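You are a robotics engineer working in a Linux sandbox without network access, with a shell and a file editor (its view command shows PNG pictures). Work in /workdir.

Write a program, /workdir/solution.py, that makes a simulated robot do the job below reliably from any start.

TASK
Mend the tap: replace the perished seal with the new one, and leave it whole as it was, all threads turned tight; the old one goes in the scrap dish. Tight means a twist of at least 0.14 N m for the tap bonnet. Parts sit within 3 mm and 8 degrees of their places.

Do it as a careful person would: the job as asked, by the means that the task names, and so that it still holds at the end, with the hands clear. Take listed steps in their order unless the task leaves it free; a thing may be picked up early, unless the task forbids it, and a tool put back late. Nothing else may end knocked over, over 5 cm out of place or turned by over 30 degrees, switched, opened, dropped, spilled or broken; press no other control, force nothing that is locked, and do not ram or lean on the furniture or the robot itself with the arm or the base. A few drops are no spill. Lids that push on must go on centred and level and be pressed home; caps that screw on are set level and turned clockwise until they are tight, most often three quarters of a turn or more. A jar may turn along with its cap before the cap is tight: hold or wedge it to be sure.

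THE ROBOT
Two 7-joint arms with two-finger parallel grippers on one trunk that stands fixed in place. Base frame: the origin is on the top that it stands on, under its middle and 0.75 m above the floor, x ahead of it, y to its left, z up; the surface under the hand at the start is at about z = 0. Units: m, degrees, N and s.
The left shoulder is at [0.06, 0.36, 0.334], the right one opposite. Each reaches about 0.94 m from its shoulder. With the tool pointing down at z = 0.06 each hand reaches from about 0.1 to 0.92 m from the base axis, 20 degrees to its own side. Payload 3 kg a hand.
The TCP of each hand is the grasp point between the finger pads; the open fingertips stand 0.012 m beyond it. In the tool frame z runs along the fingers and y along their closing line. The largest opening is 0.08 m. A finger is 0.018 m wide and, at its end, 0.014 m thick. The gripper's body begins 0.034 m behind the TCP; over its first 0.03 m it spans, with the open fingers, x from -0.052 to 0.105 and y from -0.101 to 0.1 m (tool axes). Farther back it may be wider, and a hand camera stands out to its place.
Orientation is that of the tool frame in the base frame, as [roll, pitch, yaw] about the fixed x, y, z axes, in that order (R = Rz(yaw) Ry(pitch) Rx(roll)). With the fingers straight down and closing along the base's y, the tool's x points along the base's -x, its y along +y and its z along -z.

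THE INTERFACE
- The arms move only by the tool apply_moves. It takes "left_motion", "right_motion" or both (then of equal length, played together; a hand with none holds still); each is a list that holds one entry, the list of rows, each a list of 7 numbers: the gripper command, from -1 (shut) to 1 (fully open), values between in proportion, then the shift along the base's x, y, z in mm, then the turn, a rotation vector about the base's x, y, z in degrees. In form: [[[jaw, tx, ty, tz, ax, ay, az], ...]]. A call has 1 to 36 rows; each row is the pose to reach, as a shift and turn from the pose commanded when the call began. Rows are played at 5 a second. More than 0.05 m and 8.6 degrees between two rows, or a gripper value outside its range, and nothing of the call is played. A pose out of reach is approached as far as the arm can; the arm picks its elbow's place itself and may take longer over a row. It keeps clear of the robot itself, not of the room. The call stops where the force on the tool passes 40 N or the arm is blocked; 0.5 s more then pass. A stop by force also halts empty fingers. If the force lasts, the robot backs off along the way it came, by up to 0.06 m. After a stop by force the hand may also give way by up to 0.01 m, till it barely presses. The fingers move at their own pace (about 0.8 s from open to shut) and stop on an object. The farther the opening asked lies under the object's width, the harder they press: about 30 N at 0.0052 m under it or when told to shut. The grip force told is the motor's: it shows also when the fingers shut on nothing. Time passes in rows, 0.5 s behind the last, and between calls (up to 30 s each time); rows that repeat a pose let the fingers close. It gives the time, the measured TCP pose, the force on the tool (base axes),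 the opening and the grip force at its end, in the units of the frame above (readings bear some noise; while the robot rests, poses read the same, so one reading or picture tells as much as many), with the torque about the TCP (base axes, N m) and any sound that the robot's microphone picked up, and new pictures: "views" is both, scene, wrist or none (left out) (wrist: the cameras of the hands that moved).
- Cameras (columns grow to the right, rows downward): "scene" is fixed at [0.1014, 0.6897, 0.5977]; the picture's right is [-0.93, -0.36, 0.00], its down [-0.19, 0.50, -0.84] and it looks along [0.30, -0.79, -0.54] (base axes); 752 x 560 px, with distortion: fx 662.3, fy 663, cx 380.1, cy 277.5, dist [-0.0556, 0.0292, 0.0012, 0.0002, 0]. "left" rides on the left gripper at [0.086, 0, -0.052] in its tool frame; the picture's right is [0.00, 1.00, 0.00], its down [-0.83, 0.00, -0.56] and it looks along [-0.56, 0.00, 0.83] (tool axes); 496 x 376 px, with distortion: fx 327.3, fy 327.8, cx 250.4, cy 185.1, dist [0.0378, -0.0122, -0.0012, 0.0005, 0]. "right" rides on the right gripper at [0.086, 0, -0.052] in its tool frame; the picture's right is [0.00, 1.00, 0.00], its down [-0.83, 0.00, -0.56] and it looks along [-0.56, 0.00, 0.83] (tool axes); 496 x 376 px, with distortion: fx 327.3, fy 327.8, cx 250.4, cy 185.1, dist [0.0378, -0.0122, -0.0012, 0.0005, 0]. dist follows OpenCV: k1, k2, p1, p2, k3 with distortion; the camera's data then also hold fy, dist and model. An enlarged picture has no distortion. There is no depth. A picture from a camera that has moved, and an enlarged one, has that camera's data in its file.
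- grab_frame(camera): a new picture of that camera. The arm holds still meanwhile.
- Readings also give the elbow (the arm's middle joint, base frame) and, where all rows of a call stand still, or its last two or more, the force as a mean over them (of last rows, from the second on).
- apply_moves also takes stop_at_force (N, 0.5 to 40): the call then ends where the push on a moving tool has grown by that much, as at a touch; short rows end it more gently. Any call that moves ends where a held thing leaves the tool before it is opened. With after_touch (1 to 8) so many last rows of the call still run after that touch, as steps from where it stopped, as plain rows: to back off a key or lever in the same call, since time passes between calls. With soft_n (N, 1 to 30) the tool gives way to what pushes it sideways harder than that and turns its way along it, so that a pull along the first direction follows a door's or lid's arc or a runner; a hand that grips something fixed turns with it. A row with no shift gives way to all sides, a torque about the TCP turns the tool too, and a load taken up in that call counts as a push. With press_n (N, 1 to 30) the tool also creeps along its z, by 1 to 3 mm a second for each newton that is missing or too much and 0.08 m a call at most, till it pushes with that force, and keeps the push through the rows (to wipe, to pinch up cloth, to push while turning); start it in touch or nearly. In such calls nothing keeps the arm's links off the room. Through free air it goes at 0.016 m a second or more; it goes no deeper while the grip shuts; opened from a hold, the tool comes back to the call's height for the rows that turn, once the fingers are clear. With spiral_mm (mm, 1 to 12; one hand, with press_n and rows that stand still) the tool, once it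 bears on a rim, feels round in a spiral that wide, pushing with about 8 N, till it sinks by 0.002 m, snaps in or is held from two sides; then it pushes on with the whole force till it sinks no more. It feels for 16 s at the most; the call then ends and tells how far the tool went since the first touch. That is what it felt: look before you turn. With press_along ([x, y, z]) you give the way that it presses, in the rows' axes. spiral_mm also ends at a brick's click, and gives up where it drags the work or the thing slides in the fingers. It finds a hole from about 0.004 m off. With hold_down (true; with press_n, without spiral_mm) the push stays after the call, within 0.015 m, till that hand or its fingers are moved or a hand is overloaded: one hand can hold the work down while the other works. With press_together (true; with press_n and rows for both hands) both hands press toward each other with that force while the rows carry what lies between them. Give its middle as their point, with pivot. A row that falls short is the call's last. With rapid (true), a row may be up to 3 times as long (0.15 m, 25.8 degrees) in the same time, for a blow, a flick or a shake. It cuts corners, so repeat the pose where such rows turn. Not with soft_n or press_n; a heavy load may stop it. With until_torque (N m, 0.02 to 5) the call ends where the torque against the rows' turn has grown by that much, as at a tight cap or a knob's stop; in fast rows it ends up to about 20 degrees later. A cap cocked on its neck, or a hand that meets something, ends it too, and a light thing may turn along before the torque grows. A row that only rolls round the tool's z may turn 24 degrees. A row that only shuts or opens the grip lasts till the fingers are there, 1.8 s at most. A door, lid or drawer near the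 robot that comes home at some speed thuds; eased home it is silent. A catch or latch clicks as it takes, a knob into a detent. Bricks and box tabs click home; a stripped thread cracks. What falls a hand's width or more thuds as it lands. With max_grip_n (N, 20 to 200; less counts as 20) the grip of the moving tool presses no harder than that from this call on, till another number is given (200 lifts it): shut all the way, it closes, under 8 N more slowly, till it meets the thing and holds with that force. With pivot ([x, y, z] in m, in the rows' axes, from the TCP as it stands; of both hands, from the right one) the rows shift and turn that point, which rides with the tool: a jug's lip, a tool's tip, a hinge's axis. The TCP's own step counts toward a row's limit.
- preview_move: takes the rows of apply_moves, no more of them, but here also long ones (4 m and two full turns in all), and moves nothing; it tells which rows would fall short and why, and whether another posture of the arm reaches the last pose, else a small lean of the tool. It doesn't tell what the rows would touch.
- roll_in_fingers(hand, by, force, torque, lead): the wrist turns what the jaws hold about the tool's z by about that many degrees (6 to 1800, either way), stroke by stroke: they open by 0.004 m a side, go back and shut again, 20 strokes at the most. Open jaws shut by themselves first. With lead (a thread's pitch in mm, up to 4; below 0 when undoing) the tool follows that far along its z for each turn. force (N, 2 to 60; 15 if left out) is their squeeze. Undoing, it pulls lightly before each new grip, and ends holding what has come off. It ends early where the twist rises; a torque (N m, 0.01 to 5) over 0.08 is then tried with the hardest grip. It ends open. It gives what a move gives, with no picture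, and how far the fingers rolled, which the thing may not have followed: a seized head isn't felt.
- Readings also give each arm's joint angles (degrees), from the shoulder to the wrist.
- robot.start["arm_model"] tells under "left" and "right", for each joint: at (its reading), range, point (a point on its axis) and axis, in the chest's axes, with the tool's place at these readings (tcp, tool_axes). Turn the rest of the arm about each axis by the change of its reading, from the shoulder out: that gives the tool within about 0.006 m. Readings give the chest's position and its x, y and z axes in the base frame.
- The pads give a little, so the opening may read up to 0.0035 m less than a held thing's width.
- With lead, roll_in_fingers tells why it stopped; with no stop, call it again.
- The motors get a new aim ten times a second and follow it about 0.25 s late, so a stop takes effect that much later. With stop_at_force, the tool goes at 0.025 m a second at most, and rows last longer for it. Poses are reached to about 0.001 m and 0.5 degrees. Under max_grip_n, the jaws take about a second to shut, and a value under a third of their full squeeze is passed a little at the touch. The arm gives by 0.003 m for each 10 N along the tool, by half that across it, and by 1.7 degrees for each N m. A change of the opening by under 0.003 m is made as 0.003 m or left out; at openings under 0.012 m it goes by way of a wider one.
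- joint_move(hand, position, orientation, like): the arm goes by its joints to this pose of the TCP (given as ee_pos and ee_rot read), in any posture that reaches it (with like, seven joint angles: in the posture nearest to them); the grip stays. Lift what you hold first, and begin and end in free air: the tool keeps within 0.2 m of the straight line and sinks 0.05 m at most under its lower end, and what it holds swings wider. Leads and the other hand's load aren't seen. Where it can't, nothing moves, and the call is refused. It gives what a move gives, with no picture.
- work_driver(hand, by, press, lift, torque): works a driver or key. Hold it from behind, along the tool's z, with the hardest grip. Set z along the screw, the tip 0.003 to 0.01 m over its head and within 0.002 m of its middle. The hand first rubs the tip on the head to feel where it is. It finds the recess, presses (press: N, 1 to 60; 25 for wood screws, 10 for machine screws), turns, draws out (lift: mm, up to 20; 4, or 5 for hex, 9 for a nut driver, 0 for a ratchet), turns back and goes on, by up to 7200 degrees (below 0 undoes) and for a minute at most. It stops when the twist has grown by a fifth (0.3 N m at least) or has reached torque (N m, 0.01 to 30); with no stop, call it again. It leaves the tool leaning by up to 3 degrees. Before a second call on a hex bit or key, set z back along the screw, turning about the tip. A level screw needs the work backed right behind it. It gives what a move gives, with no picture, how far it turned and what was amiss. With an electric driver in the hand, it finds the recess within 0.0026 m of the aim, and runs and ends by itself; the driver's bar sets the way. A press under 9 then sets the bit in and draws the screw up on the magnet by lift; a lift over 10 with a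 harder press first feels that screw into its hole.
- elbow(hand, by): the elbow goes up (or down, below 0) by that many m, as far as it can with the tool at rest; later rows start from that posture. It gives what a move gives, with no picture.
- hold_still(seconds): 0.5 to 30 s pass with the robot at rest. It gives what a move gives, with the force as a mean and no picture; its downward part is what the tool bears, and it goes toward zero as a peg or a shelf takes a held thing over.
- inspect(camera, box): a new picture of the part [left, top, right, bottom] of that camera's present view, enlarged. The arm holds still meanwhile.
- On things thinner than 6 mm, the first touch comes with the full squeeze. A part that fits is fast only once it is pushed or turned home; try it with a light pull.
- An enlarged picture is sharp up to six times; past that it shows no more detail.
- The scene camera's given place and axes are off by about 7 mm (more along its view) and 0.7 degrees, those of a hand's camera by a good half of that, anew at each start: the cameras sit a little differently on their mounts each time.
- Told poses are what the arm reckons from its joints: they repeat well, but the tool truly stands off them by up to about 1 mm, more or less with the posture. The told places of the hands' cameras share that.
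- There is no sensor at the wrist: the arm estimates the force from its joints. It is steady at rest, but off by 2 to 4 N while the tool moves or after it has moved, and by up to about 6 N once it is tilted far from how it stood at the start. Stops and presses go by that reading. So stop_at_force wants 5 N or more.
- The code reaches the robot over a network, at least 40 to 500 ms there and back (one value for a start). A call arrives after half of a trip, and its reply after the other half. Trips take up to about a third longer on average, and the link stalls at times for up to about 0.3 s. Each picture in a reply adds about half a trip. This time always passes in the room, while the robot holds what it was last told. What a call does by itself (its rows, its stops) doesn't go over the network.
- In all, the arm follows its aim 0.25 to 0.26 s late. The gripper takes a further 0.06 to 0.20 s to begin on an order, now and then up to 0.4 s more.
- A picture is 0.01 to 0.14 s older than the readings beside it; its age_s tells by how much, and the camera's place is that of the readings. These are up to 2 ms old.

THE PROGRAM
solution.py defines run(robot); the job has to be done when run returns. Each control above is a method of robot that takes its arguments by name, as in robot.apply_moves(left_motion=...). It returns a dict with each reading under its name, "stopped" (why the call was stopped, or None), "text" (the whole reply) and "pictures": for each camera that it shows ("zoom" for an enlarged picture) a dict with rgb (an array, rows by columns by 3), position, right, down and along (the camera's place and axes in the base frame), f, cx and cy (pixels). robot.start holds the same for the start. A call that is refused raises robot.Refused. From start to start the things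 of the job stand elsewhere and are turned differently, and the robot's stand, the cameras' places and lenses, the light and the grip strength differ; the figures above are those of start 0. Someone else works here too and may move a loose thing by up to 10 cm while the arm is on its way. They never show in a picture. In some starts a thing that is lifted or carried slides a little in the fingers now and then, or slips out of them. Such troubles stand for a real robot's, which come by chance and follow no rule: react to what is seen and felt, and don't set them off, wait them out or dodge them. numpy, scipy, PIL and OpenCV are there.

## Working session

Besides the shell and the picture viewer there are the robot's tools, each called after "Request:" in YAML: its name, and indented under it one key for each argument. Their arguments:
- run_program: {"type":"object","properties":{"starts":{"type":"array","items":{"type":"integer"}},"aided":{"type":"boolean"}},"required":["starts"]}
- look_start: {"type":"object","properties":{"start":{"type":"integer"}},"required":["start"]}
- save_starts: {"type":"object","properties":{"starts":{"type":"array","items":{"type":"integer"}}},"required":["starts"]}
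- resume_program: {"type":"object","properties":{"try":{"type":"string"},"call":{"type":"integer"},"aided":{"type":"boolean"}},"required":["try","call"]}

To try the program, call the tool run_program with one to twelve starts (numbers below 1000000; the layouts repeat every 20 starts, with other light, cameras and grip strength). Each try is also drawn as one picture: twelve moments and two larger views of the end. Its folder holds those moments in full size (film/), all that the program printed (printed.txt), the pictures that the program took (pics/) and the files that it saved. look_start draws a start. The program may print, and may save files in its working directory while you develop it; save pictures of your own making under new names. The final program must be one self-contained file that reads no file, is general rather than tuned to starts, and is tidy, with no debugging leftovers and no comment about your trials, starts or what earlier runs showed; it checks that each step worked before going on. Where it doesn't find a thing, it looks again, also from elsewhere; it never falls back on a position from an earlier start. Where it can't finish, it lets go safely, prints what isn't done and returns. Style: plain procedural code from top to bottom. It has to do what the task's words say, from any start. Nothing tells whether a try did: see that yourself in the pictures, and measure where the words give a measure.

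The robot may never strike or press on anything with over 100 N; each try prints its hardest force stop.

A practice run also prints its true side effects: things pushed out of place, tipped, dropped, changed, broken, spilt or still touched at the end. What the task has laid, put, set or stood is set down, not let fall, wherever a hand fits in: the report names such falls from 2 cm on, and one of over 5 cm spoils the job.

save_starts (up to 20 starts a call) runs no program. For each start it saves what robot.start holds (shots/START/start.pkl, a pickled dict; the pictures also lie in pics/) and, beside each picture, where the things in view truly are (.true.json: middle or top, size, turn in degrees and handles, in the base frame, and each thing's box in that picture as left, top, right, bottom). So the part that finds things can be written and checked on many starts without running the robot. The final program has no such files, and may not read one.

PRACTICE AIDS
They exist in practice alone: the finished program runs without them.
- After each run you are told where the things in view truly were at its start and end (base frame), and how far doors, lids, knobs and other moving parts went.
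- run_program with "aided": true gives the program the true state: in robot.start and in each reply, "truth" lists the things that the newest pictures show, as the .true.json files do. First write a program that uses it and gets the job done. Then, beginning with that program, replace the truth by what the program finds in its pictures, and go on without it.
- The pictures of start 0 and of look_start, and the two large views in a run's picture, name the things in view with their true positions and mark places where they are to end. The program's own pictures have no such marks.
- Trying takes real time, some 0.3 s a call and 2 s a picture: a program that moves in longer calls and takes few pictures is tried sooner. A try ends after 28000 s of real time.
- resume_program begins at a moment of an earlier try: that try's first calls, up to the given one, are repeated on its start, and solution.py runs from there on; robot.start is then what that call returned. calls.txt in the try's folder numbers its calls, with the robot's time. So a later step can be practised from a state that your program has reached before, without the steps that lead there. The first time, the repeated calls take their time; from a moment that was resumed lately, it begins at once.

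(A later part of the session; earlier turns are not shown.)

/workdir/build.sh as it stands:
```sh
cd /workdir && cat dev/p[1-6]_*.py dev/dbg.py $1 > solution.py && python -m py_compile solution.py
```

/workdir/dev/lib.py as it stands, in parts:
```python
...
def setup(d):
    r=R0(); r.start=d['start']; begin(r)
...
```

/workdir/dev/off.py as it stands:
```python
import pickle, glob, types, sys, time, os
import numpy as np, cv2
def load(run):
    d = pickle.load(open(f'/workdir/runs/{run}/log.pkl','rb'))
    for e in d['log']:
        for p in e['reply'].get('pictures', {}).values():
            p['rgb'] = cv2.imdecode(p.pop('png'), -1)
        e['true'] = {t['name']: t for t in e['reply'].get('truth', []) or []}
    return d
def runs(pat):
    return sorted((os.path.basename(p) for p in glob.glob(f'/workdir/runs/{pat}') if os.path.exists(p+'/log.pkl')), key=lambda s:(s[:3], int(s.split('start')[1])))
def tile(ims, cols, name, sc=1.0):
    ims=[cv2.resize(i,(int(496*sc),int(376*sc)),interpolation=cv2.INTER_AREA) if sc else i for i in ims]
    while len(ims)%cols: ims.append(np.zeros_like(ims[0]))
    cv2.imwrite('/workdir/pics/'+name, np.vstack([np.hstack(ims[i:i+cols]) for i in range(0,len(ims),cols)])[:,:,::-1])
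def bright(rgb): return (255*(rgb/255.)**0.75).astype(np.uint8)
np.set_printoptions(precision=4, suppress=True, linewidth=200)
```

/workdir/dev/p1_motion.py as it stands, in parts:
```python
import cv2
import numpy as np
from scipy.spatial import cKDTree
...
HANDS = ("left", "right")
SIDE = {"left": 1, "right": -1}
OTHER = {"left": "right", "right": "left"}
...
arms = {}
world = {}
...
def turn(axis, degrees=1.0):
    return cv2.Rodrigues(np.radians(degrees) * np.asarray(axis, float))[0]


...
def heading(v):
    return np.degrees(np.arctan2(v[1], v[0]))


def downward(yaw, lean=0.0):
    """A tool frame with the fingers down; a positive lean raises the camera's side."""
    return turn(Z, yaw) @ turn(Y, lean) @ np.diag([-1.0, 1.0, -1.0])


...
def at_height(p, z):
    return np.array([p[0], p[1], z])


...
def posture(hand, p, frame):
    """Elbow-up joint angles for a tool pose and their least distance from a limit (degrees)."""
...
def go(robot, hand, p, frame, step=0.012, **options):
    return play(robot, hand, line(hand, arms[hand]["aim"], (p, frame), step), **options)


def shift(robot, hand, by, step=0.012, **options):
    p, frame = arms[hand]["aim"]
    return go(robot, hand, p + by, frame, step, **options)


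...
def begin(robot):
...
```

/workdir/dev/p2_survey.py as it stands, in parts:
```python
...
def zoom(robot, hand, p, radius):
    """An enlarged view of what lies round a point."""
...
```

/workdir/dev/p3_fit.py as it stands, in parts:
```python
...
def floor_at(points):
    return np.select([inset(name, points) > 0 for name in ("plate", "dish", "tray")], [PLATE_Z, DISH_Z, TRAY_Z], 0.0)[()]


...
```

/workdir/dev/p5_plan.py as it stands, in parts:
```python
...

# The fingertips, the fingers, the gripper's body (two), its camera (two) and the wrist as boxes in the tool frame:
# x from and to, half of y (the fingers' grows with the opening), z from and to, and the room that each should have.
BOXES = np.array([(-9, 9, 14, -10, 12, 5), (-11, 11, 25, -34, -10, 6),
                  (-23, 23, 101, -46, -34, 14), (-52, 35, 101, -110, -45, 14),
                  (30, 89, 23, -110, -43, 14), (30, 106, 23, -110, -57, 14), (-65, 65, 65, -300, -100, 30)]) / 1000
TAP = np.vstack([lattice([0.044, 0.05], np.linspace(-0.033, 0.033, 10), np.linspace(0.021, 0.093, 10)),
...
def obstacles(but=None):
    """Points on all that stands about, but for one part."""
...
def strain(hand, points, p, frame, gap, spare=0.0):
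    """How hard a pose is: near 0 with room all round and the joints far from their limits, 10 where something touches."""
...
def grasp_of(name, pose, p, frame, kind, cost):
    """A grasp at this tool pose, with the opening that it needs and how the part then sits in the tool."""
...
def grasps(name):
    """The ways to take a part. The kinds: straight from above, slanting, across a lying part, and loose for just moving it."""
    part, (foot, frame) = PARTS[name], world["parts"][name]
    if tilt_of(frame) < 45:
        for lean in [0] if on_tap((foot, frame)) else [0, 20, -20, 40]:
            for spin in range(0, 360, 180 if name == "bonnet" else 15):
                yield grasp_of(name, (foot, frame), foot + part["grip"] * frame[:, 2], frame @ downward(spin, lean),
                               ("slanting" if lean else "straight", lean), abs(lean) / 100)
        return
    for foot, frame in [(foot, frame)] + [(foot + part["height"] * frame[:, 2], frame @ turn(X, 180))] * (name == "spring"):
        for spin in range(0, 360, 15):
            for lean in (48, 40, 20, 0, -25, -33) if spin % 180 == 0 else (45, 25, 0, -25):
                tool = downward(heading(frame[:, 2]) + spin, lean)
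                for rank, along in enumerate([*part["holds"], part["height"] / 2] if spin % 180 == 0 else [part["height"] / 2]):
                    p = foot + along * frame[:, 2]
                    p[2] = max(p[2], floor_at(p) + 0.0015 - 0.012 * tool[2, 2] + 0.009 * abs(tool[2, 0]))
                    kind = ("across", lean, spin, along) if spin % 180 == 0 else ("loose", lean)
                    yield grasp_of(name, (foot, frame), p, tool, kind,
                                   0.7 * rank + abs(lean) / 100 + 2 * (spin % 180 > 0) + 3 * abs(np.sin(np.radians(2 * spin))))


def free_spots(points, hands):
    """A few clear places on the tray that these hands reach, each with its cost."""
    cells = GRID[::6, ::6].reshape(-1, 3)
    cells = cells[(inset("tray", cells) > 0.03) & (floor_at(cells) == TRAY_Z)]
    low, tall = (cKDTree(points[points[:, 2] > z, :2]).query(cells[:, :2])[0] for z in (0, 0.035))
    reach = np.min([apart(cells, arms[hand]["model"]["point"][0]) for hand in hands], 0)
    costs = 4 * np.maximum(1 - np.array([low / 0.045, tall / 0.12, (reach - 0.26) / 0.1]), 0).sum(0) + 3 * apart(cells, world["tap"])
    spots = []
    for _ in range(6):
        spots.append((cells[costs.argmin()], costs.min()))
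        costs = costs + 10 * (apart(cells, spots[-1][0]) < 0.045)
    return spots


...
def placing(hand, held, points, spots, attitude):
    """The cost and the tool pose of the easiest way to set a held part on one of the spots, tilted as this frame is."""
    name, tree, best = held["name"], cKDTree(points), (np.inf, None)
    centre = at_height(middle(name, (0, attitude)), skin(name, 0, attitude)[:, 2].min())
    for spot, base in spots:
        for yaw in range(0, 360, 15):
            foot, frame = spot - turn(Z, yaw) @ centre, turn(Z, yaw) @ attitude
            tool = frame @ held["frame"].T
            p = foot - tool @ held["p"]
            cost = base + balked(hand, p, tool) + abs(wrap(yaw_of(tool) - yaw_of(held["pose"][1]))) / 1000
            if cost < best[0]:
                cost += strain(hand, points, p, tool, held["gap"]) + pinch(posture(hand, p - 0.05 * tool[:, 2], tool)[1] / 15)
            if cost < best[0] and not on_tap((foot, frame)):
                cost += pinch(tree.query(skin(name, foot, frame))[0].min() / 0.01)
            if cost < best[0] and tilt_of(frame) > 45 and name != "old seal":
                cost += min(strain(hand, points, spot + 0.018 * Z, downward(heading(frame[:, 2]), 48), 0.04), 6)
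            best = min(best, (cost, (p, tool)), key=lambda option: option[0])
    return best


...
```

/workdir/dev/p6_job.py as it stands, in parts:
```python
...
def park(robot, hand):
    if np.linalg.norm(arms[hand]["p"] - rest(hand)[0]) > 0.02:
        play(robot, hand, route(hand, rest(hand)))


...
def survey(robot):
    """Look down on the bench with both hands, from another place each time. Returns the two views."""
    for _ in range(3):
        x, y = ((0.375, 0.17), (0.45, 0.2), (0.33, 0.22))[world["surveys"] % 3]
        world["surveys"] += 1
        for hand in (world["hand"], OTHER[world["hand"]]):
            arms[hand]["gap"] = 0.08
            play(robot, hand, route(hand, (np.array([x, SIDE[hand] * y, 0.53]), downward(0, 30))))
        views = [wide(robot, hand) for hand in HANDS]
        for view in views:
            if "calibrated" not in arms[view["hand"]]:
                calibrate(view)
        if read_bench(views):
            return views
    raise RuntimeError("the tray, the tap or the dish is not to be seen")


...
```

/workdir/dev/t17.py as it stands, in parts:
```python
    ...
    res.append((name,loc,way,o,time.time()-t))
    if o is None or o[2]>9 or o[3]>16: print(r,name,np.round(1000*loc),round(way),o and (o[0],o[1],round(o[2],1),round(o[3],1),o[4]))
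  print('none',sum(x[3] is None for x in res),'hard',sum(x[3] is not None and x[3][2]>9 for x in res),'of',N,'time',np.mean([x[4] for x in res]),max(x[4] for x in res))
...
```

Request:
run_program:
  starts: [0]
  aided: true

```text
start 0: the program ran to its end; ended at 141 s after 42 calls; force stops 0; side effects: none; picture: runs/023_start0/film.png
truly, at the start (base frame, m): tap stand middle [0.346, -0.018, 0.049], turned -97.0 degrees; new seal middle [0.262, -0.203, 0.028], turned -134.0 degrees; tap bonnet middle [0.339, -0.017, 0.117], turned -97.0 degrees; tap scrap top [0.306, 0.179, 0.009], turned -89.0 degrees; tap leaflet middle [0.598, -0.063, 0.133], turned -91.0 degrees; tap kit tray middle [0.354, 0.01, 0.007], turned -89.0 degrees; scrap dish middle [0.306, 0.179, 0.016], turned -89.0 degrees
truly, at the end (base frame, m): tap stand middle [0.346, -0.018, 0.049], turned -97.0 degrees; new seal middle [0.262, -0.203, 0.028], turned -134.0 degrees; tap bonnet middle [0.339, -0.017, 0.117], turned -97.0 degrees; tap scrap top [0.306, 0.179, 0.009], turned -89.0 degrees; scrap dish middle [0.306, 0.179, 0.016], turned -89.0 degrees
 Tz -0.52 o 0.0197 0.1 j [16, 20, 2, 129, -47, 112, -22] 
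R -30 180 [0.4204 0.4203 0.0152] [-1.4  1.6  1.9] [-0.17 -0.11 -0.12] | #34 116s shift/go l [0.4199, 0.4204, 0.1955] [179.9, 29.8, -0.3] F [-0.6, 0.6, 0.3] Tz -0.16 o 0.0197 0.1 j [31, -2, -38, 140, -5, 71, -185] 
R -40 180 [0.4207 0.4197 0.0233] [-0.6  0.9  2.3] [-0.22 -0.34 -0.11] | #38 129s shift/go l [0.4198, 0.4202, 0.2045] [-180.0, 39.7, -0.1] F [-2.0, 1.1, -0.5] Tz -0.17 o 0.0197 0.0 j [33, 5, -40, 133, -2, 82, -188] 
R -50 180 [0.4202 0.42   0.0417] [-1.5  0.4  1.8] [-0.06 -0.38 -0.33] | #42 141s shift/go l [0.4198, 0.4198, 0.2214] [-179.9, 50.0, 0.0] F [-1.7, 0.8, -0.9] Tz -0.25 o 0.0197 0.0 j [31, 12, -38, 125, 0, 95, -190] 
real s 126 cpu 1
```

```bash
cd /workdir; grep -oE "^R [^|]*|^ +!.*|^-?[0-9]+ the.*\|" runs/023_start0/trace.txt | cut -c1-200
```

```text
R 0 0 [0.42   0.4202 0.0122] [0.3 1.6 2.3] [-0.02 -0.05  0.  ] 
R 45 0 [0.4199 0.4201 0.015 ] [-0.8  1.2  2.4] [ 0.08 -0.51 -0.06] 
R 55 0 [0.4206 0.4201 0.0168] [-2.2  1.1  3.1] [-0.01 -0.65 -0.15] 
R 65 0 [0.4196 0.4202 0.028 ] [-1.4 -0.3  2.7] [-0.07 -0.49 -0.36] 
R 75 330 [0.4202 0.4206 0.0389] [-1.1  0.3  2.7] [ 0.02 -0.49 -0.29] 
R 90 300 [0.4205 0.4199 0.0519] [-2.1  2.3  2. ] [ 0.02 -0.41 -0.53] 
R -30 180 [0.4204 0.4203 0.0152] [-1.4  1.6  1.9] [-0.17 -0.11 -0.12] 
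R -40 180 [0.4207 0.4197 0.0233] [-0.6  0.9  2.3] [-0.22 -0.34 -0.11] 
R -50 180 [0.4202 0.42   0.0417] [-1.5  0.4  1.8] [-0.06 -0.38 -0.33] 
```

```bash
cd /workdir/dev; export OMP_NUM_THREADS=1 OPENBLAS_NUM_THREADS=1; cat > t18.py <<'EOF'
import sys; sys.argv=['',1,1]
from t17 import *
r,st,w,a=[x for x in W if x[0]=='017_start14'][0]
setup({'start':st}); world.update(copy.deepcopy(w))
for h in HANDS: arms[h].update(a[h]); arms[h]['held']=None
points=obstacles('bonnet'); print(world['tap'], world['dish'][0])
for spot,c in free_spots(points,{'right','left'}):
    print(spot,round(c,2))
    for h in HANDS:
        for lean,z in ((48,.018),(-40,.035)):
            print('  ',h,lean,[int(min(99,strain(h,points,spot+z*Z,downward(y,lean),0.04))) for y in range(0,360,30)], [int(posture(h,spot+z*Z,downward(y,lean))[1]) for y in range(0,360,30)])
EOF
python t18.py
```

```text
[0.3057 0.0247 0.    ] [0.2918 0.2295 0.    ]
[0.404 0.16  0.005] 0.5
   left 48 [99, 99, 27, 44, 56, 37, 39, 99, 99, 69, 59, 99] [52, 43, 33, 26, 21, -43, 21, 26, 34, 44, 52, 55]
   left -40 [40, 28, 96, 45, 54, 78, 99, 26, 16, 0, 40, 99] [18, 9, 6, 10, 18, 29, 39, 38, 30, 24, 23, -28]
   right 48 [99, 99, 27, 44, 56, 37, 39, 99, 99, 69, 59, 99] [38, 24, -90, 28, 41, 51, 57, 33, -9, 46, 56, 49]
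   right -40 [40, 28, 96, 45, 54, 78, 99, 26, 16, 3, 40, 99] [-11, -3, 2, 47, 59, 54, 46, 37, 26, 7, -7, -14]
[0.404 0.208 0.005] 0.88
   left 48 [99, 96, 13, 45, 99, 55, 50, 99, 64, 32, 44, 99] [49, 41, 32, 24, 18, -45, 16, 21, 28, 38, 46, 50]
   left -40 [53, 22, 6, 2, 16, 49, 89, 17, 16, 5, 11, 65] [16, 13, 9, 10, 17, 26, 37, 36, 28, 22, 19, -31]
   right 48 [99, 96, 99, 45, 99, 55, 50, 99, 64, 32, 44, 99] [30, -90, -90, -90, 31, 45, 52, 44, -4, 49, 51, 44]
   right -40 [53, 62, 7, 1, 15, 49, 89, 17, 99, 9, 45, 65] [-5, -11, 7, 43, 55, 49, 39, 22, -90, 5, -10, -11]
[0.404 0.256 0.005] 1.01
   left 48 [99, 74, 10, 7, 42, 99, 53, 56, 99, 45, 30, 99] [46, 40, 32, 23, 17, -43, -36, 18, 24, 33, 41, 46]
   left -40 [41, 65, 11, 1, 17, 34, 52, 10, 0, 0, 4, 99] [-26, 16, 11, 11, 16, 24, 34, 34, 27, 20, 17, -30]
   right 48 [99, 74, 99, 99, 42, 99, 53, 56, 99, 45, 30, 99] [-90, -90, -90, -90, -90, 37, 46, 47, 0, 46, 47, 38]
   right -40 [41, 65, 10, 0, 16, 34, 52, 99, 99, 99, 56, 46] [1, 3, 13, 41, 50, 43, 27, -90, -90, -90, -14, -6]
[0.344 0.136 0.005] 1.36
   left 48 [76, 33, 69, 98, 55, 99, 96, 99, 99, 99, 99, 99] [43, 35, 26, 19, 13, -47, 17, 22, 30, 39, 46, 47]
   left -40 [61, 99, 99, 99, 99, 99, 67, 9, 17, 65, 99, 68] [17, 12, 10, 14, 21, 31, 36, 29, 22, 18, 12, -33]
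   right 48 [76, 33, 69, 98, 55, 99, 96, 99, 99, 99, 99, 99] [48, 40, 36, 40, 48, 56, 54, 34, -17, 33, 54, 56]
   right -40 [61, 99, 99, 99, 99, 99, 67, 9, 17, 65, 99, 68] [-13, 0, -3, 43, 52, 61, 54, 46, 29, 11, -2, -10]
[0.404 0.112 0.005] 2.25
   left 48 [99, 99, 34, 37, 11, 99, 99, 99, 99, 99, 99, 99] [56, 46, 36, 29, 17, -37, 26, 31, 40, 50, 59, 59]
   left -40 [99, 99, 99, 99, 99, 99, 99, 43, 18, 0, 40, 75] [13, 5, 4, 9, 19, 31, 42, 41, 33, 27, 18, -23]
   right 48 [99, 99, 34, 37, 10, 21, 99, 99, 99, 99, 99, 99] [45, 36, 33, 39, 48, 56, 55, -3, -14, 45, 58, 53]
   right -40 [99, 99, 99, 99, 99, 99, 99, 43, 18, 2, 40, 75] [-14, 18, -1, 51, 55, 58, 51, 43, 25, 7, -5, -13]
[ 0.416 -0.092  0.005] 2.29
   left 48 [99, 99, 99, 99, 99, 99, 99, 60, 21, 18, 10, 94] [45, 54, 57, 47, -14, -3, 53, 57, 50, 42, 36, 38]
   left -40 [99, 81, 30, 6, 11, 19, 39, 99, 99, 92, 99, 48] [-12, -12, -5, 7, 24, 41, 52, 59, 54, 52, -2, 3]
   right 48 [99, 99, 99, 99, 99, 99, 99, 60, 21, 18, 10, 94] [59, 57, 58, 55, 44, 35, 30, -33, 14, 32, 39, 50]
   right -40 [99, 81, 10, 3, 11, 19, 39, 99, 99, 92, 99, 48] [11, -19, 16, 31, 36, 45, 44, 32, 19, 8, 2, 2]
```

```bash
cd /workdir; cat > dev/e13.py <<'EOF'

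def _run(robot):
    begin(robot)
    hand = "left"; arm = arms[hand]; arm["gap"] = 0.02
    ims = []
    go(robot, "right", np.array([0.45, -0.12, 0.25]), downward(90, 75), 0.03)
    p = np.array([0.45, 0.25, 0.3])
    for yaw in (90, 0, -90):
        go(robot, hand, p, downward(yaw), 0.03)
        ims.append(zoom(robot, "right", p + 0.05 * Z, 0.1)["rgb"][::-1, ::-1])
    go(robot, hand, p, downward(-90, 60), 0.03)
    ims.append(zoom(robot, "right", p + 0.03 * Z, 0.1)["rgb"][::-1, ::-1])
    cv2.imwrite("grip.png", np.vstack([np.hstack(ims[:2]), np.hstack(ims[2:])])[:, :, ::-1])
    park(robot, "right")
    p = np.array([0.42, 0.44, 0.12])
    for lean, spin in ((75, 10), (75, 20), (75, -10), (75, -20), (75, 35), (75, -35)):
        f = downward(-30, lean) @ turn(Z, spin)
        try:
            go(robot, hand, p + 0.1 * Z, f, 0.03)
            go(robot, hand, at_height(p, 0.11), f, 0.02)
            go(robot, hand, at_height(p, 0.005), f, 0.003, stop_at_force=6)
            print("R", lean, spin, arm["p"].round(4), arm["force"], arm["torque"])
            shift(robot, hand, 0.12 * Z, 0.02)
        except RuntimeError as e: print(lean, e)
EOF
sh build.sh dev/e13.py
```

```text
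(no output)
```

Request:
run_program:
  starts: [0]
  aided: true

```text
start 0: the program crashed; ended at 5 s after 1 calls; force stops 0; side effects: none; picture: runs/024_start0/film.png
truly, at the start (base frame, m): tap stand middle [0.346, -0.018, 0.049], turned -97.0 degrees; new seal middle [0.262, -0.203, 0.028], turned -134.0 degrees; tap bonnet middle [0.339, -0.017, 0.117], turned -97.0 degrees; tap scrap top [0.306, 0.179, 0.009], turned -89.0 degrees; tap leaflet middle [0.598, -0.063, 0.133], turned -91.0 degrees; tap kit tray middle [0.354, 0.01, 0.007], turned -89.0 degrees; scrap dish middle [0.306, 0.179, 0.016], turned -89.0 degrees
truly, at the end (base frame, m): tap stand middle [0.346, -0.018, 0.049], turned -97.0 degrees; new seal middle [0.262, -0.203, 0.028], turned -134.0 degrees; tap bonnet middle [0.339, -0.017, 0.117], turned -97.0 degrees; tap scrap top [0.306, 0.179, 0.009], turned -89.0 degrees; tap leaflet middle [0.598, -0.063, 0.133], turned -91.0 degrees; tap kit tray middle [0.354, 0.01, 0.007], turned -89.0 degrees; scrap dish middle [0.306, 0.179, 0.016], turned -89.0 degrees

real s 3 cpu 0
Traceback (most recent call last):
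  File "solution.py", line 1322, in run
    _run(s)
    ~~~~^^^
  File "solution.py", line 1332, in _run
    go(robot, "right", np.array([0.45, -0.12, 0.25]), downward(90, 75), 0.03)
    ~~^^^^^^^^^^^^^^^^^^^^^^^^^^^^^^^^^^^^^^^^^^^^^^^^^^^^^^^^^^^^^^^^^^^^^^^
  File "solution.py", line 166, in go
    return play(robot, hand, line(hand, arms[hand]["aim"], (p, frame), step), **options)
  File "solution.py", line 147, in play
    raise RuntimeError(f"the {hand} hand did not get through")
RuntimeError: the right hand did not get through
```

View /workdir/runs/024_start0/grip.png

```text
The path /workdir/runs/024_start0/grip.png does not exist. Please provide a valid path.
```

```bash
cd /workdir; cut -c1-300 runs/024_start0/trace.txt; cd dev; python - <<'EOF'
from lib import *
print(downward(90,75).T, downward(0,30).T)
EOF
```

```text
#1 5s go r [0.4614, -0.1403, 0.2647] [179.7, -60.6, -106.7] F [-0.6, 0.0, 0.5] Tz 0.19 o 0.08 0.1 j [28, 22, 16, 105, -31, 110, -22] 
   ! ['right hand out of reach, approached as far as the arm can: row 21 (row 21: the arm would meet the other arm; short by 0.006 m and 5.0 degrees)']
[[-0.     -0.2588  0.9659]
 [-1.      0.      0.    ]
 [-0.     -0.9659 -0.2588]] [[-0.866  0.     0.5  ]
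 [ 0.     1.     0.   ]
 [-0.5    0.    -0.866]]
```

```bash
cd /workdir; cat > dev/e13.py <<'EOF'

def _run(robot):
    begin(robot)
    hand = "right"; arm = arms[hand]; arm["gap"] = 0.02
    ims = []
    go(robot, "left", np.array([0.45, 0.3, 0.45]), downward(90, 80), 0.03)
    p = np.array([0.45, -0.08, 0.3])
    for yaw, lean in ((-90, 0), (0, 0), (90, 0), (90, -60)):
        go(robot, hand, p, downward(yaw, lean), 0.03)
        ims.append(zoom(robot, "left", p - 0.04 * arm["frame"][:, 2], 0.11)["rgb"][::-1, ::-1])
    cv2.imwrite("grip.png", np.vstack([np.hstack(ims[:2]), np.hstack(ims[2:])])[:, :, ::-1])
    p = np.array([0.45, -0.46, 0.12])
    go(robot, hand, p + 0.2 * Z, downward(0), 0.03)
    for lean, spin in ((75, 10), (75, 20), (75, -10), (75, -20), (75, 35), (75, -35)):
        f = downward(30, lean) @ turn(Z, spin)
        try:
            go(robot, hand, p + 0.1 * Z, f, 0.03)
            go(robot, hand, at_height(p, 0.11), f, 0.02)
            go(robot, hand, at_height(p, 0.005), f, 0.003, stop_at_force=6)
            print("R", lean, spin, arm["p"].round(4), f[2].round(3), arm["torque"])
            shift(robot, hand, 0.12 * Z, 0.02)
        except RuntimeError as e: print(lean, e)
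EOF
sh build.sh dev/e13.py
```

```text
(no output)
```

Request:
run_program:
  starts: [0]
  aided: true

```text
start 0: the program ran to its end; ended at 103 s after 34 calls; force stops 0; side effects: none; picture: runs/025_start0/film.png
truly, at the start (base frame, m): tap stand middle [0.346, -0.018, 0.049], turned -97.0 degrees; new seal middle [0.262, -0.203, 0.028], turned -134.0 degrees; tap bonnet middle [0.339, -0.017, 0.117], turned -97.0 degrees; tap scrap top [0.306, 0.179, 0.009], turned -89.0 degrees; tap leaflet middle [0.598, -0.063, 0.133], turned -91.0 degrees; tap kit tray middle [0.354, 0.01, 0.007], turned -89.0 degrees; scrap dish middle [0.306, 0.179, 0.016], turned -89.0 degrees
truly, at the end (base frame, m): tap stand middle [0.346, -0.018, 0.049], turned -97.0 degrees; new seal middle [0.262, -0.203, 0.028], turned -134.0 degrees; tap bonnet middle [0.339, -0.017, 0.117], turned -97.0 degrees; tap scrap top [0.306, 0.179, 0.009], turned -89.0 degrees; tap leaflet middle [0.607, -0.059, 0.133], turned -89.0 degrees
R 75 10 [ 0.4497 -0.4603  0.0403] [ 0.951 -0.168 -0.259] [ 0.02 -0.15  0.03]
R 75 20 [ 0.4504 -0.4604  0.0406] [ 0.908 -0.33  -0.259] [-0.1   0.12  0.08]
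R 75 -10 [ 0.4503 -0.4604  0.0405] [ 0.951  0.168 -0.259] [-0.16  0.18 -0.18]
R 75 -20 [ 0.4503 -0.4602  0.0407] [ 0.908  0.33  -0.259] [-0.21  0.05  0.31]
R 75 35 [ 0.4508 -0.4599  0.0549] [ 0.791 -0.554 -0.259] [ 0.24 -0.05 -0.05]
R 75 -35 [ 0.45   -0.4604  0.0561] [ 0.791  0.554 -0.259] [-0.01 -0.02 -0.01]
real s 95 cpu 1
```

View /workdir/runs/025_start0/grip.png

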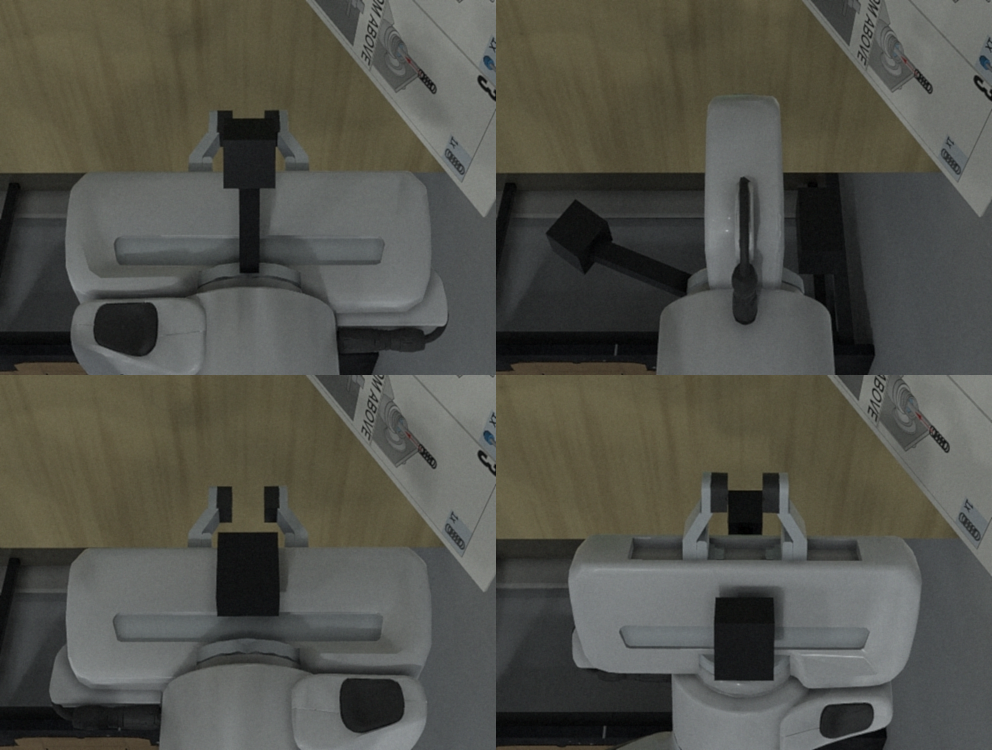

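```bash
cd /workdir; python - <<'EOF'
p='dev/p5_plan.py'; s=open(p).read()
s=s.replace('''# The fingertips, the fingers, the gripper's body (two), its camera (two) and the wrist as boxes in the tool frame:''','''# The fingertips, the fingers, the gripper's body, the box on its back, its camera (two) and the wrist in the tool frame:''')
s=s.replace('''                  (-23, 23, 101, -46, -34, 14), (-52, 35, 101, -110, -45, 14),
                  (30, 89, 23, -110, -43, 14), (30, 106, 23, -110, -57, 14), (-65, 65, 65, -300, -100, 30)]) / 1000''','''                  (-22, 22, 101, -110, -34, 12), (-52, -22, 16, -110, -45, 10),
                  (65, 89, 16, -60, -43, 10), (30, 106, 16, -110, -57, 12), (-65, 65, 65, -300, -100, 30)]) / 1000''')
old=s[s.index('    for foot, frame in [(foot, frame)] + [(foot + part["height"]'):s.index('def free_spots')]
new='''    for foot, frame in [(foot, frame)] + [(foot + part["height"] * frame[:, 2], frame @ turn(X, 180))] * (name == "spring"):
        for spin, lean in product(range(0, 360, 15), (50, 40, 20, 0, -25, -33)):
            tool = downward(heading(frame[:, 2]) + spin, lean)
            for (rank, along), rise in product(enumerate(part["holds"]), (0, 0.008, 0.016)):
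                p, across = foot + along * frame[:, 2] + rise * Z, spin % 180 == 0 and not rise
                p[2] = max(p[2], floor_at(p) + 0.0015 - 0.012 * tool[2, 2] + 0.009 * abs(tool[2, 0]))
                if across or rise < 0.01 or (name == "bonnet" and not rank):
                    yield grasp_of(name, (foot, frame), p, tool, ("across", lean, spin, along) if across else ("loose", lean),
                                   0.7 * rank + abs(lean) / 100 + 2 * (not across) + 3 * abs(np.sin(np.radians(2 * spin))) + 150 * rise)


'''
s=s.replace(old,new)
s=s.replace("downward(heading(frame[:, 2]), 48)","downward(heading(frame[:, 2]), 50)")
open(p,'w').write(s)
p='dev/p1_motion.py'; s=open(p).read()
s=s.replace("import cv2\n","from itertools import product\n\nimport cv2\n",1)
open(p,'w').write(s)
p='dev/p6_job.py'; s=open(p).read()
s=s.replace('''        for hand in (world["hand"], OTHER[world["hand"]]):
            arms[hand]["gap"] = 0.08''','''        for hand in sorted(HANDS, key=lambda hand: SIDE[hand] * arms[hand]["p"][1]):
            arms[hand]["gap"] = 0.08''')
open(p,'w').write(s)
EOF
cd dev; export OMP_NUM_THREADS=1 OPENBLAS_NUM_THREADS=1; sed -i 's/round(o\[2\],1),round(o\[3\],1)/round(float(o[2]),1),round(float(o[3]),1)/; s/^  print(collections.*/  print(sorted(collections.Counter(f"{x[0]} {x[3] and x[3][1][0]} {x[3] and x[3][3]>11}" for x in res).items()))/' t17.py; (python t17.py 1 50 > /tmp/a.txt & python t17.py 2 50 > /tmp/b.txt; wait); cat /tmp/a.txt /tmp/b.txt
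```

```text
013_start2 old seal [ 3. 33. 25.] 28 ('right', ('loose', 20), 9.8, 1.6, 'dish')
013_start3 new seal [-73.  52.  13.] 101 None
017_start12 spring [ 1. 21. 24.] 98 None
017_start13 new seal [-38. -10.  25.] 91 None
017_start1 new seal [ 11. -16.  25.] 166 None
017_start8 old seal [ 9. -5. 25.] -144 None
017_start5 new seal [-8. 35. 25.] 145 ('right', ('across', 40, 0, 0.033), 2.5, 16.6, 'tray')
013_start3 spring [-25.  45.  24.] -136 ('right', ('loose', -25), 10.1, 16.8, 'tray')
017_start7 new seal [-14.  27.  25.] -132 ('right', ('loose', 40), 6.1, 18.9, 'tray')
013_start3 new seal [-17. -86.  13.] -172 ('left', ('loose', 0), 10.6, 17.6, 'tray')
017_start15 bonnet [-13. -23.  33.] 96 ('right', ('across', 50, 180, 0.024), 3.1, 18.4, 'tray')
013_start2 spring [-72. -80.  12.] -110 ('left', ('loose', 0), 4.9, 18.8, 'tray')
017_start7 spring [-27.  18.  24.] 39 ('right', ('loose', 20), 17.8, 13.1, 'tray')
none 5 hard 4 of 50 time 10.299586968421936 37.19820046424866
[('bonnet across False', 4), ('bonnet across True', 8), ('bonnet loose True', 4), ('new seal None None', 3), ('new seal across True', 2), ('new seal loose True', 4), ('old seal None None', 1), ('old seal across False', 4), ('old seal loose False', 4), ('spring None None', 1), ('spring across False', 8), ('spring across True', 2), ('spring loose True', 5)]
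013_start2 spring [ -55. -107.   12.] -157 ('left', ('loose', 0), 3.5, 18.7, 'tray')
017_start13 old seal [-17.  39.  25.] 124 ('right', ('loose', 20), 17.1, 2.9, 'dish')
013_start0 spring [-14. -30.  24.] 165 ('right', ('loose', -33), 11.4, 16.5, 'tray')
013_start0 spring [96. 24. 12.] -76 None
013_start0 spring [  5. -29.  24.] 145 ('left', ('loose', 50), 7.3, 16.5, 'tray')
017_start5 old seal [21. -5. 25.] 53 None
013_start3 spring [-16.  30.  24.] -130 ('right', ('loose', -25), 17.8, 17.2, 'tray')
013_start3 spring [-106.   87.   12.] -87 ('right', ('loose', 0), 11.1, 18.8, 'tray')
013_start2 spring [-2. 31. 24.] 48 None
017_start10 spring [15. 26. 24.] -128 None
013_start2 new seal [-25. -26.  25.] 52 ('right', ('loose', 20), 9.6, 16.9, 'tray')
017_start7 new seal [ 98. -54.  13.] -75 ('left', ('across', 40, 0, 0.033), 14.0, 8.7, 'tray')
013_start2 spring [ 6. 26. 24.] 99 None
013_start2 new seal [   9. -106.   13.] -69 ('right', ('across', 20, 180, 0.033), 9.7, 20.1, 'tray')
017_start13 spring [  0. -31.  24.] 65 ('left', ('across', -25, 180, 0.018), 13.8, 8.9, 'tray')
013_start0 old seal [-57. 155.  17.] -146 None
none 6 hard 8 of 50 time 10.760676989555359 47.24582004547119
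[('bonnet across False', 7), ('bonnet across True', 7), ('bonnet loose True', 3), ('new seal across False', 2), ('new seal across True', 4), ('new seal loose True', 3), ('old seal None None', 2), ('old seal across False', 3), ('old seal loose False', 3), ('spring None None', 4), ('spring across False', 5), ('spring across True', 2), ('spring loose True', 5)]
```

```bash
cd /workdir/dev; export OMP_NUM_THREADS=1 OPENBLAS_NUM_THREADS=1; cat > t18.py <<'EOF'
import sys; sys.argv=['',1,1]
from t17 import *
for r,st,w,a in W:
    setup({'start':st}); world.update(copy.deepcopy(w))
    for h in HANDS: arms[h].update(a[h]); arms[h]['held']=None
    points=obstacles('spring'); sp=free_spots(points,{'right','left'})
    out=[]
    for h in HANDS:
        for lean,z in ((50,.017),(40,.017),(-33,.017),(-25,.017),(-40,.033),(60,.033)):
            out.append(round(float(min(c+strain(h,points,spot+z*Z,downward(y,lean),0.03) for y in range(0,360,15) for spot,c in sp)),1))
    print(r,[round(float(c),1) for _,c in sp],out)
EOF
python t18.py
```

```text
017_start1 [1.3, 2.6, 2.8, 3.0, 3.1, 3.5] [3.5, 2.0, 3.5, 1.9, 3.2, 3.1, 3.5, 2.0, 3.6, 1.9, 3.2, 3.2]
017_start5 [0.7, 1.0, 1.9, 2.2, 2.7, 3.5] [8.4, 1.7, 1.7, 1.4, 1.5, 2.1, 6.1, 1.6, 1.9, 1.5, 1.6, 2.1]
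017_start6 [0.9, 1.1, 1.6, 1.7, 2.2, 2.6] [3.2, 1.5, 1.7, 1.6, 1.5, 3.0, 3.2, 1.6, 2.0, 1.5, 1.5, 3.1]
017_start7 [0.9, 0.9, 3.0, 3.3, 3.3, 3.6] [1.6, 1.5, 1.5, 1.3, 1.2, 1.3, 1.6, 1.4, 1.5, 1.3, 1.2, 2.3]
017_start8 [0.8, 0.9, 2.0, 2.6, 3.2, 3.4] [1.6, 1.4, 1.5, 1.3, 1.2, 1.3, 1.6, 1.4, 1.6, 1.4, 1.4, 2.8]
017_start9 [0.8, 0.9, 1.6, 1.9, 3.4, 3.5] [4.3, 1.5, 1.5, 1.3, 1.2, 2.0, 4.3, 1.4, 1.5, 1.2, 1.3, 2.0]
017_start10 [1.0, 1.4, 1.8, 1.8, 1.9, 2.4] [2.3, 1.8, 2.5, 1.6, 2.1, 2.9, 2.4, 1.8, 2.1, 1.6, 2.0, 2.8]
017_start11 [0.5, 0.7, 1.9, 1.9, 2.0, 2.6] [1.3, 0.9, 1.6, 1.0, 1.2, 1.7, 1.4, 1.1, 1.6, 1.0, 1.2, 1.8]
017_start12 [0.5, 0.8, 1.8, 1.8, 2.3, 2.7] [1.2, 0.9, 1.4, 1.0, 1.1, 1.2, 1.3, 1.0, 1.4, 1.1, 1.0, 1.3]
017_start13 [2.1, 2.6, 3.6, 3.8, 4.1, 4.1] [3.3, 2.7, 4.7, 3.2, 4.4, 3.4, 3.4, 2.8, 5.2, 2.8, 4.8, 3.6]
017_start14 [0.9, 2.1, 2.3, 2.5, 2.8, 3.0] [1.8, 1.4, 1.6, 1.4, 1.3, 2.1, 2.1, 1.5, 1.5, 1.3, 1.3, 2.7]
017_start15 [1.2, 1.8, 1.9, 2.1, 2.7, 2.9] [1.9, 1.6, 2.5, 1.7, 2.3, 1.8, 1.9, 1.7, 2.6, 1.8, 1.8, 1.9]
013_start0 [0.9, 2.1, 2.3, 2.5, 2.7, 3.0] [2.0, 1.4, 2.8, 1.4, 2.6, 2.7, 2.0, 1.5, 2.7, 1.5, 2.5, 1.6]
013_start2 [2.7, 3.6, 3.7, 3.8, 4.6, 4.7] [7.8, 3.4, 3.3, 3.2, 3.1, 4.9, 6.8, 3.3, 3.3, 3.1, 3.1, 4.1]
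013_start3 [2.6, 3.5, 3.9, 4.0, 4.8, 5.0] [4.3, 3.9, 5.6, 4.0, 5.3, 3.2, 4.8, 4.1, 5.7, 4.2, 5.4, 3.3]
013_start4 [0.7, 1.0, 1.6, 1.6, 2.1, 2.7] [1.6, 1.4, 1.3, 1.1, 1.3, 1.4, 2.4, 1.4, 1.3, 1.0, 1.3, 2.1]
```

```bash
cd /workdir; python - <<'EOF'
p='dev/p5_plan.py'; s=open(p).read()
s=s.replace('''                cost += min(strain(hand, points, spot + 0.018 * Z, downward(heading(frame[:, 2]), 50), 0.04), 6)
''','''                cost += min(6, *(strain(hand, points, spot + 0.018 * Z, downward(heading(frame[:, 2]) + spin, lean), 0.04)
                                 for spin, lean in ((0, 45), (180, -33))))
''')
open(p,'w').write(s)
EOF
sed -i 's/^FAULT_P, FAULT_MAX, FAULT_SEED, FAULT_NAMES = .*/FAULT_P, FAULT_MAX, FAULT_SEED, FAULT_NAMES = 0.35, 3, 1, None/' dev/fault.py; sh build.sh dev/fault.py
```

```text
(no output)
```

Request:
run_program:
  starts: [16,17,2,3,4,5,6,7]
  aided: true

```text
start 16: the program ran to its end; ended at 446 s after 192 calls; force stops 0; side effects: none; picture: runs/026_start16/film.png
truly, at the start (base frame, m): tap stand middle [0.343, 0.137, 0.049], turned -88.0 degrees; new seal middle [0.246, 0.22, 0.028], turned 104.0 degrees; tap bonnet middle [0.335, 0.137, 0.117], turned -88.0 degrees; tap scrap top [0.273, 0.307, 0.009], turned -84.0 degrees; tap leaflet middle [0.609, 0.097, 0.133], turned -94.0 degrees; tap kit tray middle [0.335, 0.143, 0.007], turned -84.0 degrees; scrap dish middle [0.273, 0.307, 0.016], turned -84.0 degrees
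truly, at the end (base frame, m): tap stand middle [0.343, 0.137, 0.049], turned -88.0 degrees; new seal middle [0.335, 0.137, 0.098], turned 106.0 degrees; tap spring middle [0.336, 0.138, 0.098], turned -95.0 degrees; tap bonnet middle [0.335, 0.137, 0.117], turned -90.0 degrees; perished seal middle [0.271, 0.31, 0.032], turned 47.0 degrees; tap scrap top [0.273, 0.307, 0.009], turned -84.0 degrees
FAULT bonnet [0.368, 0.2925, 0.1101]
Trouble: the bonnet slipped out of the fingers
FAULT spring [0.3682, -0.0202, 0.1392]
Trouble: the spring slipped out of the fingers
FAULT bonnet [0.3682, 0.2895, 0.1245]
Trouble: the bonnet slipped out of the fingers
The tap is mended.
real s 595 cpu 14

start 17: the program ran to its end; ended at 418 s after 205 calls; force stops 0; side effects: none; picture: runs/026_start17/film.png
truly, at the start (base frame, m): tap stand middle [0.361, 0.079, 0.049], turned -81.0 degrees; new seal middle [0.293, -0.038, 0.028], turned -28.0 degrees; tap bonnet middle [0.354, 0.077, 0.117], turned -81.0 degrees; tap scrap top [0.302, 0.226, 0.009], turned -87.0 degrees; tap leaflet middle [0.618, 0.01, 0.133], turned -86.0 degrees; scrap dish middle [0.302, 0.226, 0.016], turned -87.0 degrees; tap kit tray middle [0.357, 0.059, 0.007], turned -87.0 degrees
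truly, at the end (base frame, m): tap stand middle [0.361, 0.079, 0.049], turned -81.0 degrees; new seal middle [0.355, 0.078, 0.098], turned -28.0 degrees; tap spring middle [0.354, 0.078, 0.098], turned -110.0 degrees; tap bonnet middle [0.354, 0.078, 0.117], turned -81.0 degrees; perished seal middle [0.305, 0.226, 0.032], turned -20.0 degrees; tap scrap top [0.302, 0.226, 0.009], turned -87.0 degrees
FAULT bonnet [0.3793, 0.1899, 0.1428]
Trouble: the bonnet slipped out of the fingers
FAULT spring [0.3548, 0.0781, 0.1616]
Trouble: the spring slipped out of the fingers
FAULT spring [0.3658, -0.1149, 0.0975]
Trouble: the spring slipped out of the fingers
The tap is mended.
real s 578 cpu 17

start 2: the program ran to its end; ended at 427 s after 208 calls; force stops 0; side effects: none; picture: runs/026_start2/film.png
truly, at the start (base frame, m): tap stand middle [0.251, -0.014, 0.049], turned -77.0 degrees; new seal middle [0.198, -0.262, 0.028], turned 49.0 degrees; tap bonnet middle [0.243, -0.016, 0.117], turned -77.0 degrees; tap scrap top [0.163, 0.138, 0.009], turned -81.0 degrees; tap leaflet middle [0.525, -0.027, 0.133], turned -92.0 degrees
truly, at the end (base frame, m): tap stand middle [0.25, -0.014, 0.049], turned -77.0 degrees; new seal middle [0.244, -0.016, 0.098], turned 46.0 degrees; tap bonnet middle [0.243, -0.016, 0.117], turned -77.0 degrees; perished seal middle [0.162, 0.137, 0.032], turned -59.0 degrees; tap scrap top [0.163, 0.138, 0.009], turned -81.0 degrees
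FAULT bonnet [0.2718, -0.1514, 0.1612]
Trouble: the bonnet slipped out of the fingers
FAULT spring [0.244, -0.0154, 0.1536]
Trouble: the spring slipped out of the fingers
FAULT spring [0.2433, -0.0155, 0.1679]
Trouble: the spring slipped out of the fingers
The tap is mended.
real s 578 cpu 14

start 3: the program ran to its end; ended at 402 s after 185 calls; force stops 0; side effects: none; picture: runs/026_start3/film.png
truly, at the start (base frame, m): tap stand middle [0.234, 0.003, 0.049], turned -99.0 degrees; new seal middle [0.156, -0.141, 0.028], turned -98.0 degrees; tap bonnet middle [0.227, 0.004, 0.117], turned -99.0 degrees; tap scrap top [0.192, 0.2, 0.009], turned -89.0 degrees; tap leaflet middle [0.523, 0.041, 0.133], turned -89.0 degrees; scrap dish middle [0.192, 0.2, 0.016], turned -89.0 degrees; tap kit tray middle [0.241, 0.031, 0.007], turned -89.0 degrees
truly, at the end (base frame, m): tap stand middle [0.234, 0.003, 0.049], turned -99.0 degrees; new seal middle [0.226, 0.004, 0.098], turned -97.0 degrees; tap spring middle [0.226, 0.003, 0.098], turned -113.0 degrees; tap bonnet middle [0.226, 0.004, 0.117], turned -100.0 degrees; perished seal middle [0.191, 0.199, 0.032], turned 35.0 degrees; tap scrap top [0.192, 0.2, 0.009], turned -89.0 degrees
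FAULT spring [0.1643, 0.1124, 0.1399]
Trouble: the spring slipped out of the fingers
The tap is mended.
real s 557 cpu 17

start 4: the program ran to its end; ended at 1034 s after 888 calls; force stops 0; side effects: none; picture: runs/026_start4/film.png
truly, at the start (base frame, m): tap stand middle [0.379, -0.061, 0.049], turned -75.0 degrees; new seal middle [0.204, -0.172, 0.023], turned 28.0 degrees; tap bonnet middle [0.372, -0.063, 0.117], turned -75.0 degrees; tap scrap top [0.31, 0.126, 0.009], turned -88.0 degrees; tap leaflet middle [0.617, -0.231, 0.133], turned -88.0 degrees; scrap dish middle [0.31, 0.126, 0.016], turned -88.0 degrees; tap kit tray middle [0.361, -0.042, 0.007], turned -88.0 degrees
truly, at the end (base frame, m): tap stand middle [0.379, -0.061, 0.049], turned -75.0 degrees; new seal middle [0.372, -0.062, 0.098], turned 27.0 degrees; tap spring middle [0.375, 0.003, 0.028], turned 62.0 degrees; tap bonnet middle [0.391, -0.2, 0.041], turned -60.0 degrees; perished seal middle [0.309, 0.127, 0.032], turned -75.0 degrees; tap scrap top [0.31, 0.127, 0.009], turned -88.0 degrees
Trouble: no hand fits round the spring
Trouble: the spring is not where it was
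Trouble: no hand fits round the spring
Trouble: no hand fits round the spring
Trouble: the spring is not where it was
Trouble: no hand fits round the spring
Trouble: no hand fits round the spring
Not done: put the spring back; screw the bonnet on tight
real s 1758 cpu 440

start 5: the program crashed; ended at 328 s after 164 calls; force stops 0; side effects: none; picture: runs/026_start5/film.png
truly, at the start (base frame, m): tap stand middle [0.333, -0.021, 0.049], turned -105.0 degrees; new seal middle [0.188, -0.037, 0.023], turned -108.0 degrees; tap bonnet middle [0.325, -0.019, 0.117], turned -105.0 degrees; tap scrap top [0.263, 0.14, 0.009], turned -86.0 degrees; tap leaflet middle [0.577, 0.058, 0.133], turned -91.0 degrees
truly, at the end (base frame, m): tap stand middle [0.333, -0.021, 0.049], turned -105.0 degrees; new seal middle [0.326, -0.02, 0.098], turned -108.0 degrees; tap spring middle [0.326, -0.019, 0.098], turned -104.0 degrees; tap bonnet middle [0.3, -0.09, 0.027], turned 14.0 degrees; perished seal middle [0.263, 0.139, 0.032], turned -105.0 degrees; tap scrap top [0.263, 0.14, 0.009], turned -86.0 degrees; tap kit tray middle [0.319, -0.027, 0.007], turned -86.0 degrees; scrap dish middle [0.263, 0.14, 0.016], turned -86.0 degrees; tap leaflet middle [0.577, 0.058, 0.133], turned -91.0 degrees
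FAULT bonnet [0.3496, -0.0437, 0.2404]
Trouble: the bonnet slipped out of the fingers
FAULT spring [0.3558, 0.1236, 0.1191]
Trouble: the spring slipped out of the fingers
FAULT spring [0.356, 0.1302, 0.0795]
Trouble: the spring slipped out of the fingers
real s 487 cpu 38
Traceback (most recent call last):
  File "solution.py", line 1324, in run
    _run(s)
    ~~~~^^^
  File "solution.py", line 1352, in _run
    _run_f(spy)
    ~~~~~~^^^^^
  File "solution.py", line 1276, in run
    while steps and bring(robot, *steps[0][:2]):
                    ~~~~~^^^^^^^^^^^^^^^^^^^^^^
  File "solution.py", line 1255, in bring
    hand, grasp = plan(name, goal)
                  ~~~~^^^^^^^^^^^^
  File "solution.py", line 884, in plan
    for grasp in grasps(name):
                 ~~~~~~^^^^^^
  File "solution.py", line 814, in grasps
    yield grasp_of(name, (foot, frame), p, tool, ("across", lean, spin, along) if across else ("loose", lean),
          ~~~~~~~~^^^^^^^^^^^^^^^^^^^^^^^^^^^^^^^^^^^^^^^^^^^^^^^^^^^^^^^^^^^^^^^^^^^^^^^^^^^^^^^^^^^^^^^^^^^^
  File "solution.py", line 792, in grasp_of
    p = p + frame[:, 1] * (between.max() + between.min()) / 2
                           ~~~~~~~~~~~^^
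ValueError: zero-size array to reduction operation maximum which has no identity

start 6: the program ran to its end; ended at 383 s after 184 calls; force stops 0; side effects: none; picture: runs/026_start6/film.png
truly, at the start (base frame, m): tap stand middle [0.394, 0.096, 0.049], turned -77.0 degrees; new seal middle [0.293, -0.109, 0.028], turned -154.0 degrees; tap bonnet middle [0.386, 0.095, 0.117], turned -77.0 degrees; tap scrap top [0.32, 0.255, 0.009], turned -91.0 degrees; tap leaflet middle [0.619, 0.017, 0.133], turned -90.0 degrees; scrap dish middle [0.32, 0.255, 0.016], turned -91.0 degrees
truly, at the end (base frame, m): tap stand middle [0.394, 0.095, 0.049], turned -77.0 degrees; new seal middle [0.387, 0.094, 0.098], turned -153.0 degrees; tap spring middle [0.387, 0.093, 0.098], turned -31.0 degrees; tap bonnet middle [0.387, 0.094, 0.117], turned -77.0 degrees; perished seal middle [0.32, 0.257, 0.032], turned -90.0 degrees; tap scrap top [0.32, 0.255, 0.009], turned -91.0 degrees
FAULT bonnet [0.4045, 0.2561, 0.1102]
Trouble: the bonnet slipped out of the fingers
FAULT old seal [0.3862, 0.0935, 0.1752]
Trouble: the old seal slipped out of the fingers
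The tap is mended.
real s 559 cpu 12

start 7: the program ran to its end; ended at 524 s after 229 calls; force stops 0; side effects: none; picture: runs/026_start7/film.png
truly, at the start (base frame, m): tap stand middle [0.28, -0.03, 0.049], turned -99.0 degrees; new seal middle [0.207, -0.131, 0.028], turned 32.0 degrees; tap bonnet middle [0.273, -0.028, 0.117], turned -99.0 degrees; tap scrap top [0.254, 0.147, 0.009], turned -96.0 degrees; tap leaflet middle [0.559, -0.076, 0.133], turned -89.0 degrees; scrap dish middle [0.254, 0.147, 0.016], turned -96.0 degrees
truly, at the end (base frame, m): tap stand middle [0.28, -0.029, 0.049], turned -99.0 degrees; new seal middle [0.273, -0.027, 0.098], turned 63.0 degrees; tap spring middle [0.274, -0.028, 0.098], turned -97.0 degrees; tap bonnet middle [0.273, -0.028, 0.117], turned -102.0 degrees; perished seal middle [0.252, 0.146, 0.032], turned -70.0 degrees; tap scrap top [0.254, 0.147, 0.009], turned -96.0 degrees
FAULT bonnet [0.2722, -0.0287, 0.2129]
Trouble: the bonnet slipped out of the fingers
FAULT bonnet [0.2701, -0.0665, 0.1931]
Trouble: the bonnet slipped out of the fingers
FAULT new seal [0.2068, -0.1305, 0.0987]
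Trouble: the new seal slipped out of the fingers
The tap is mended.
real s 660 cpu 25
```

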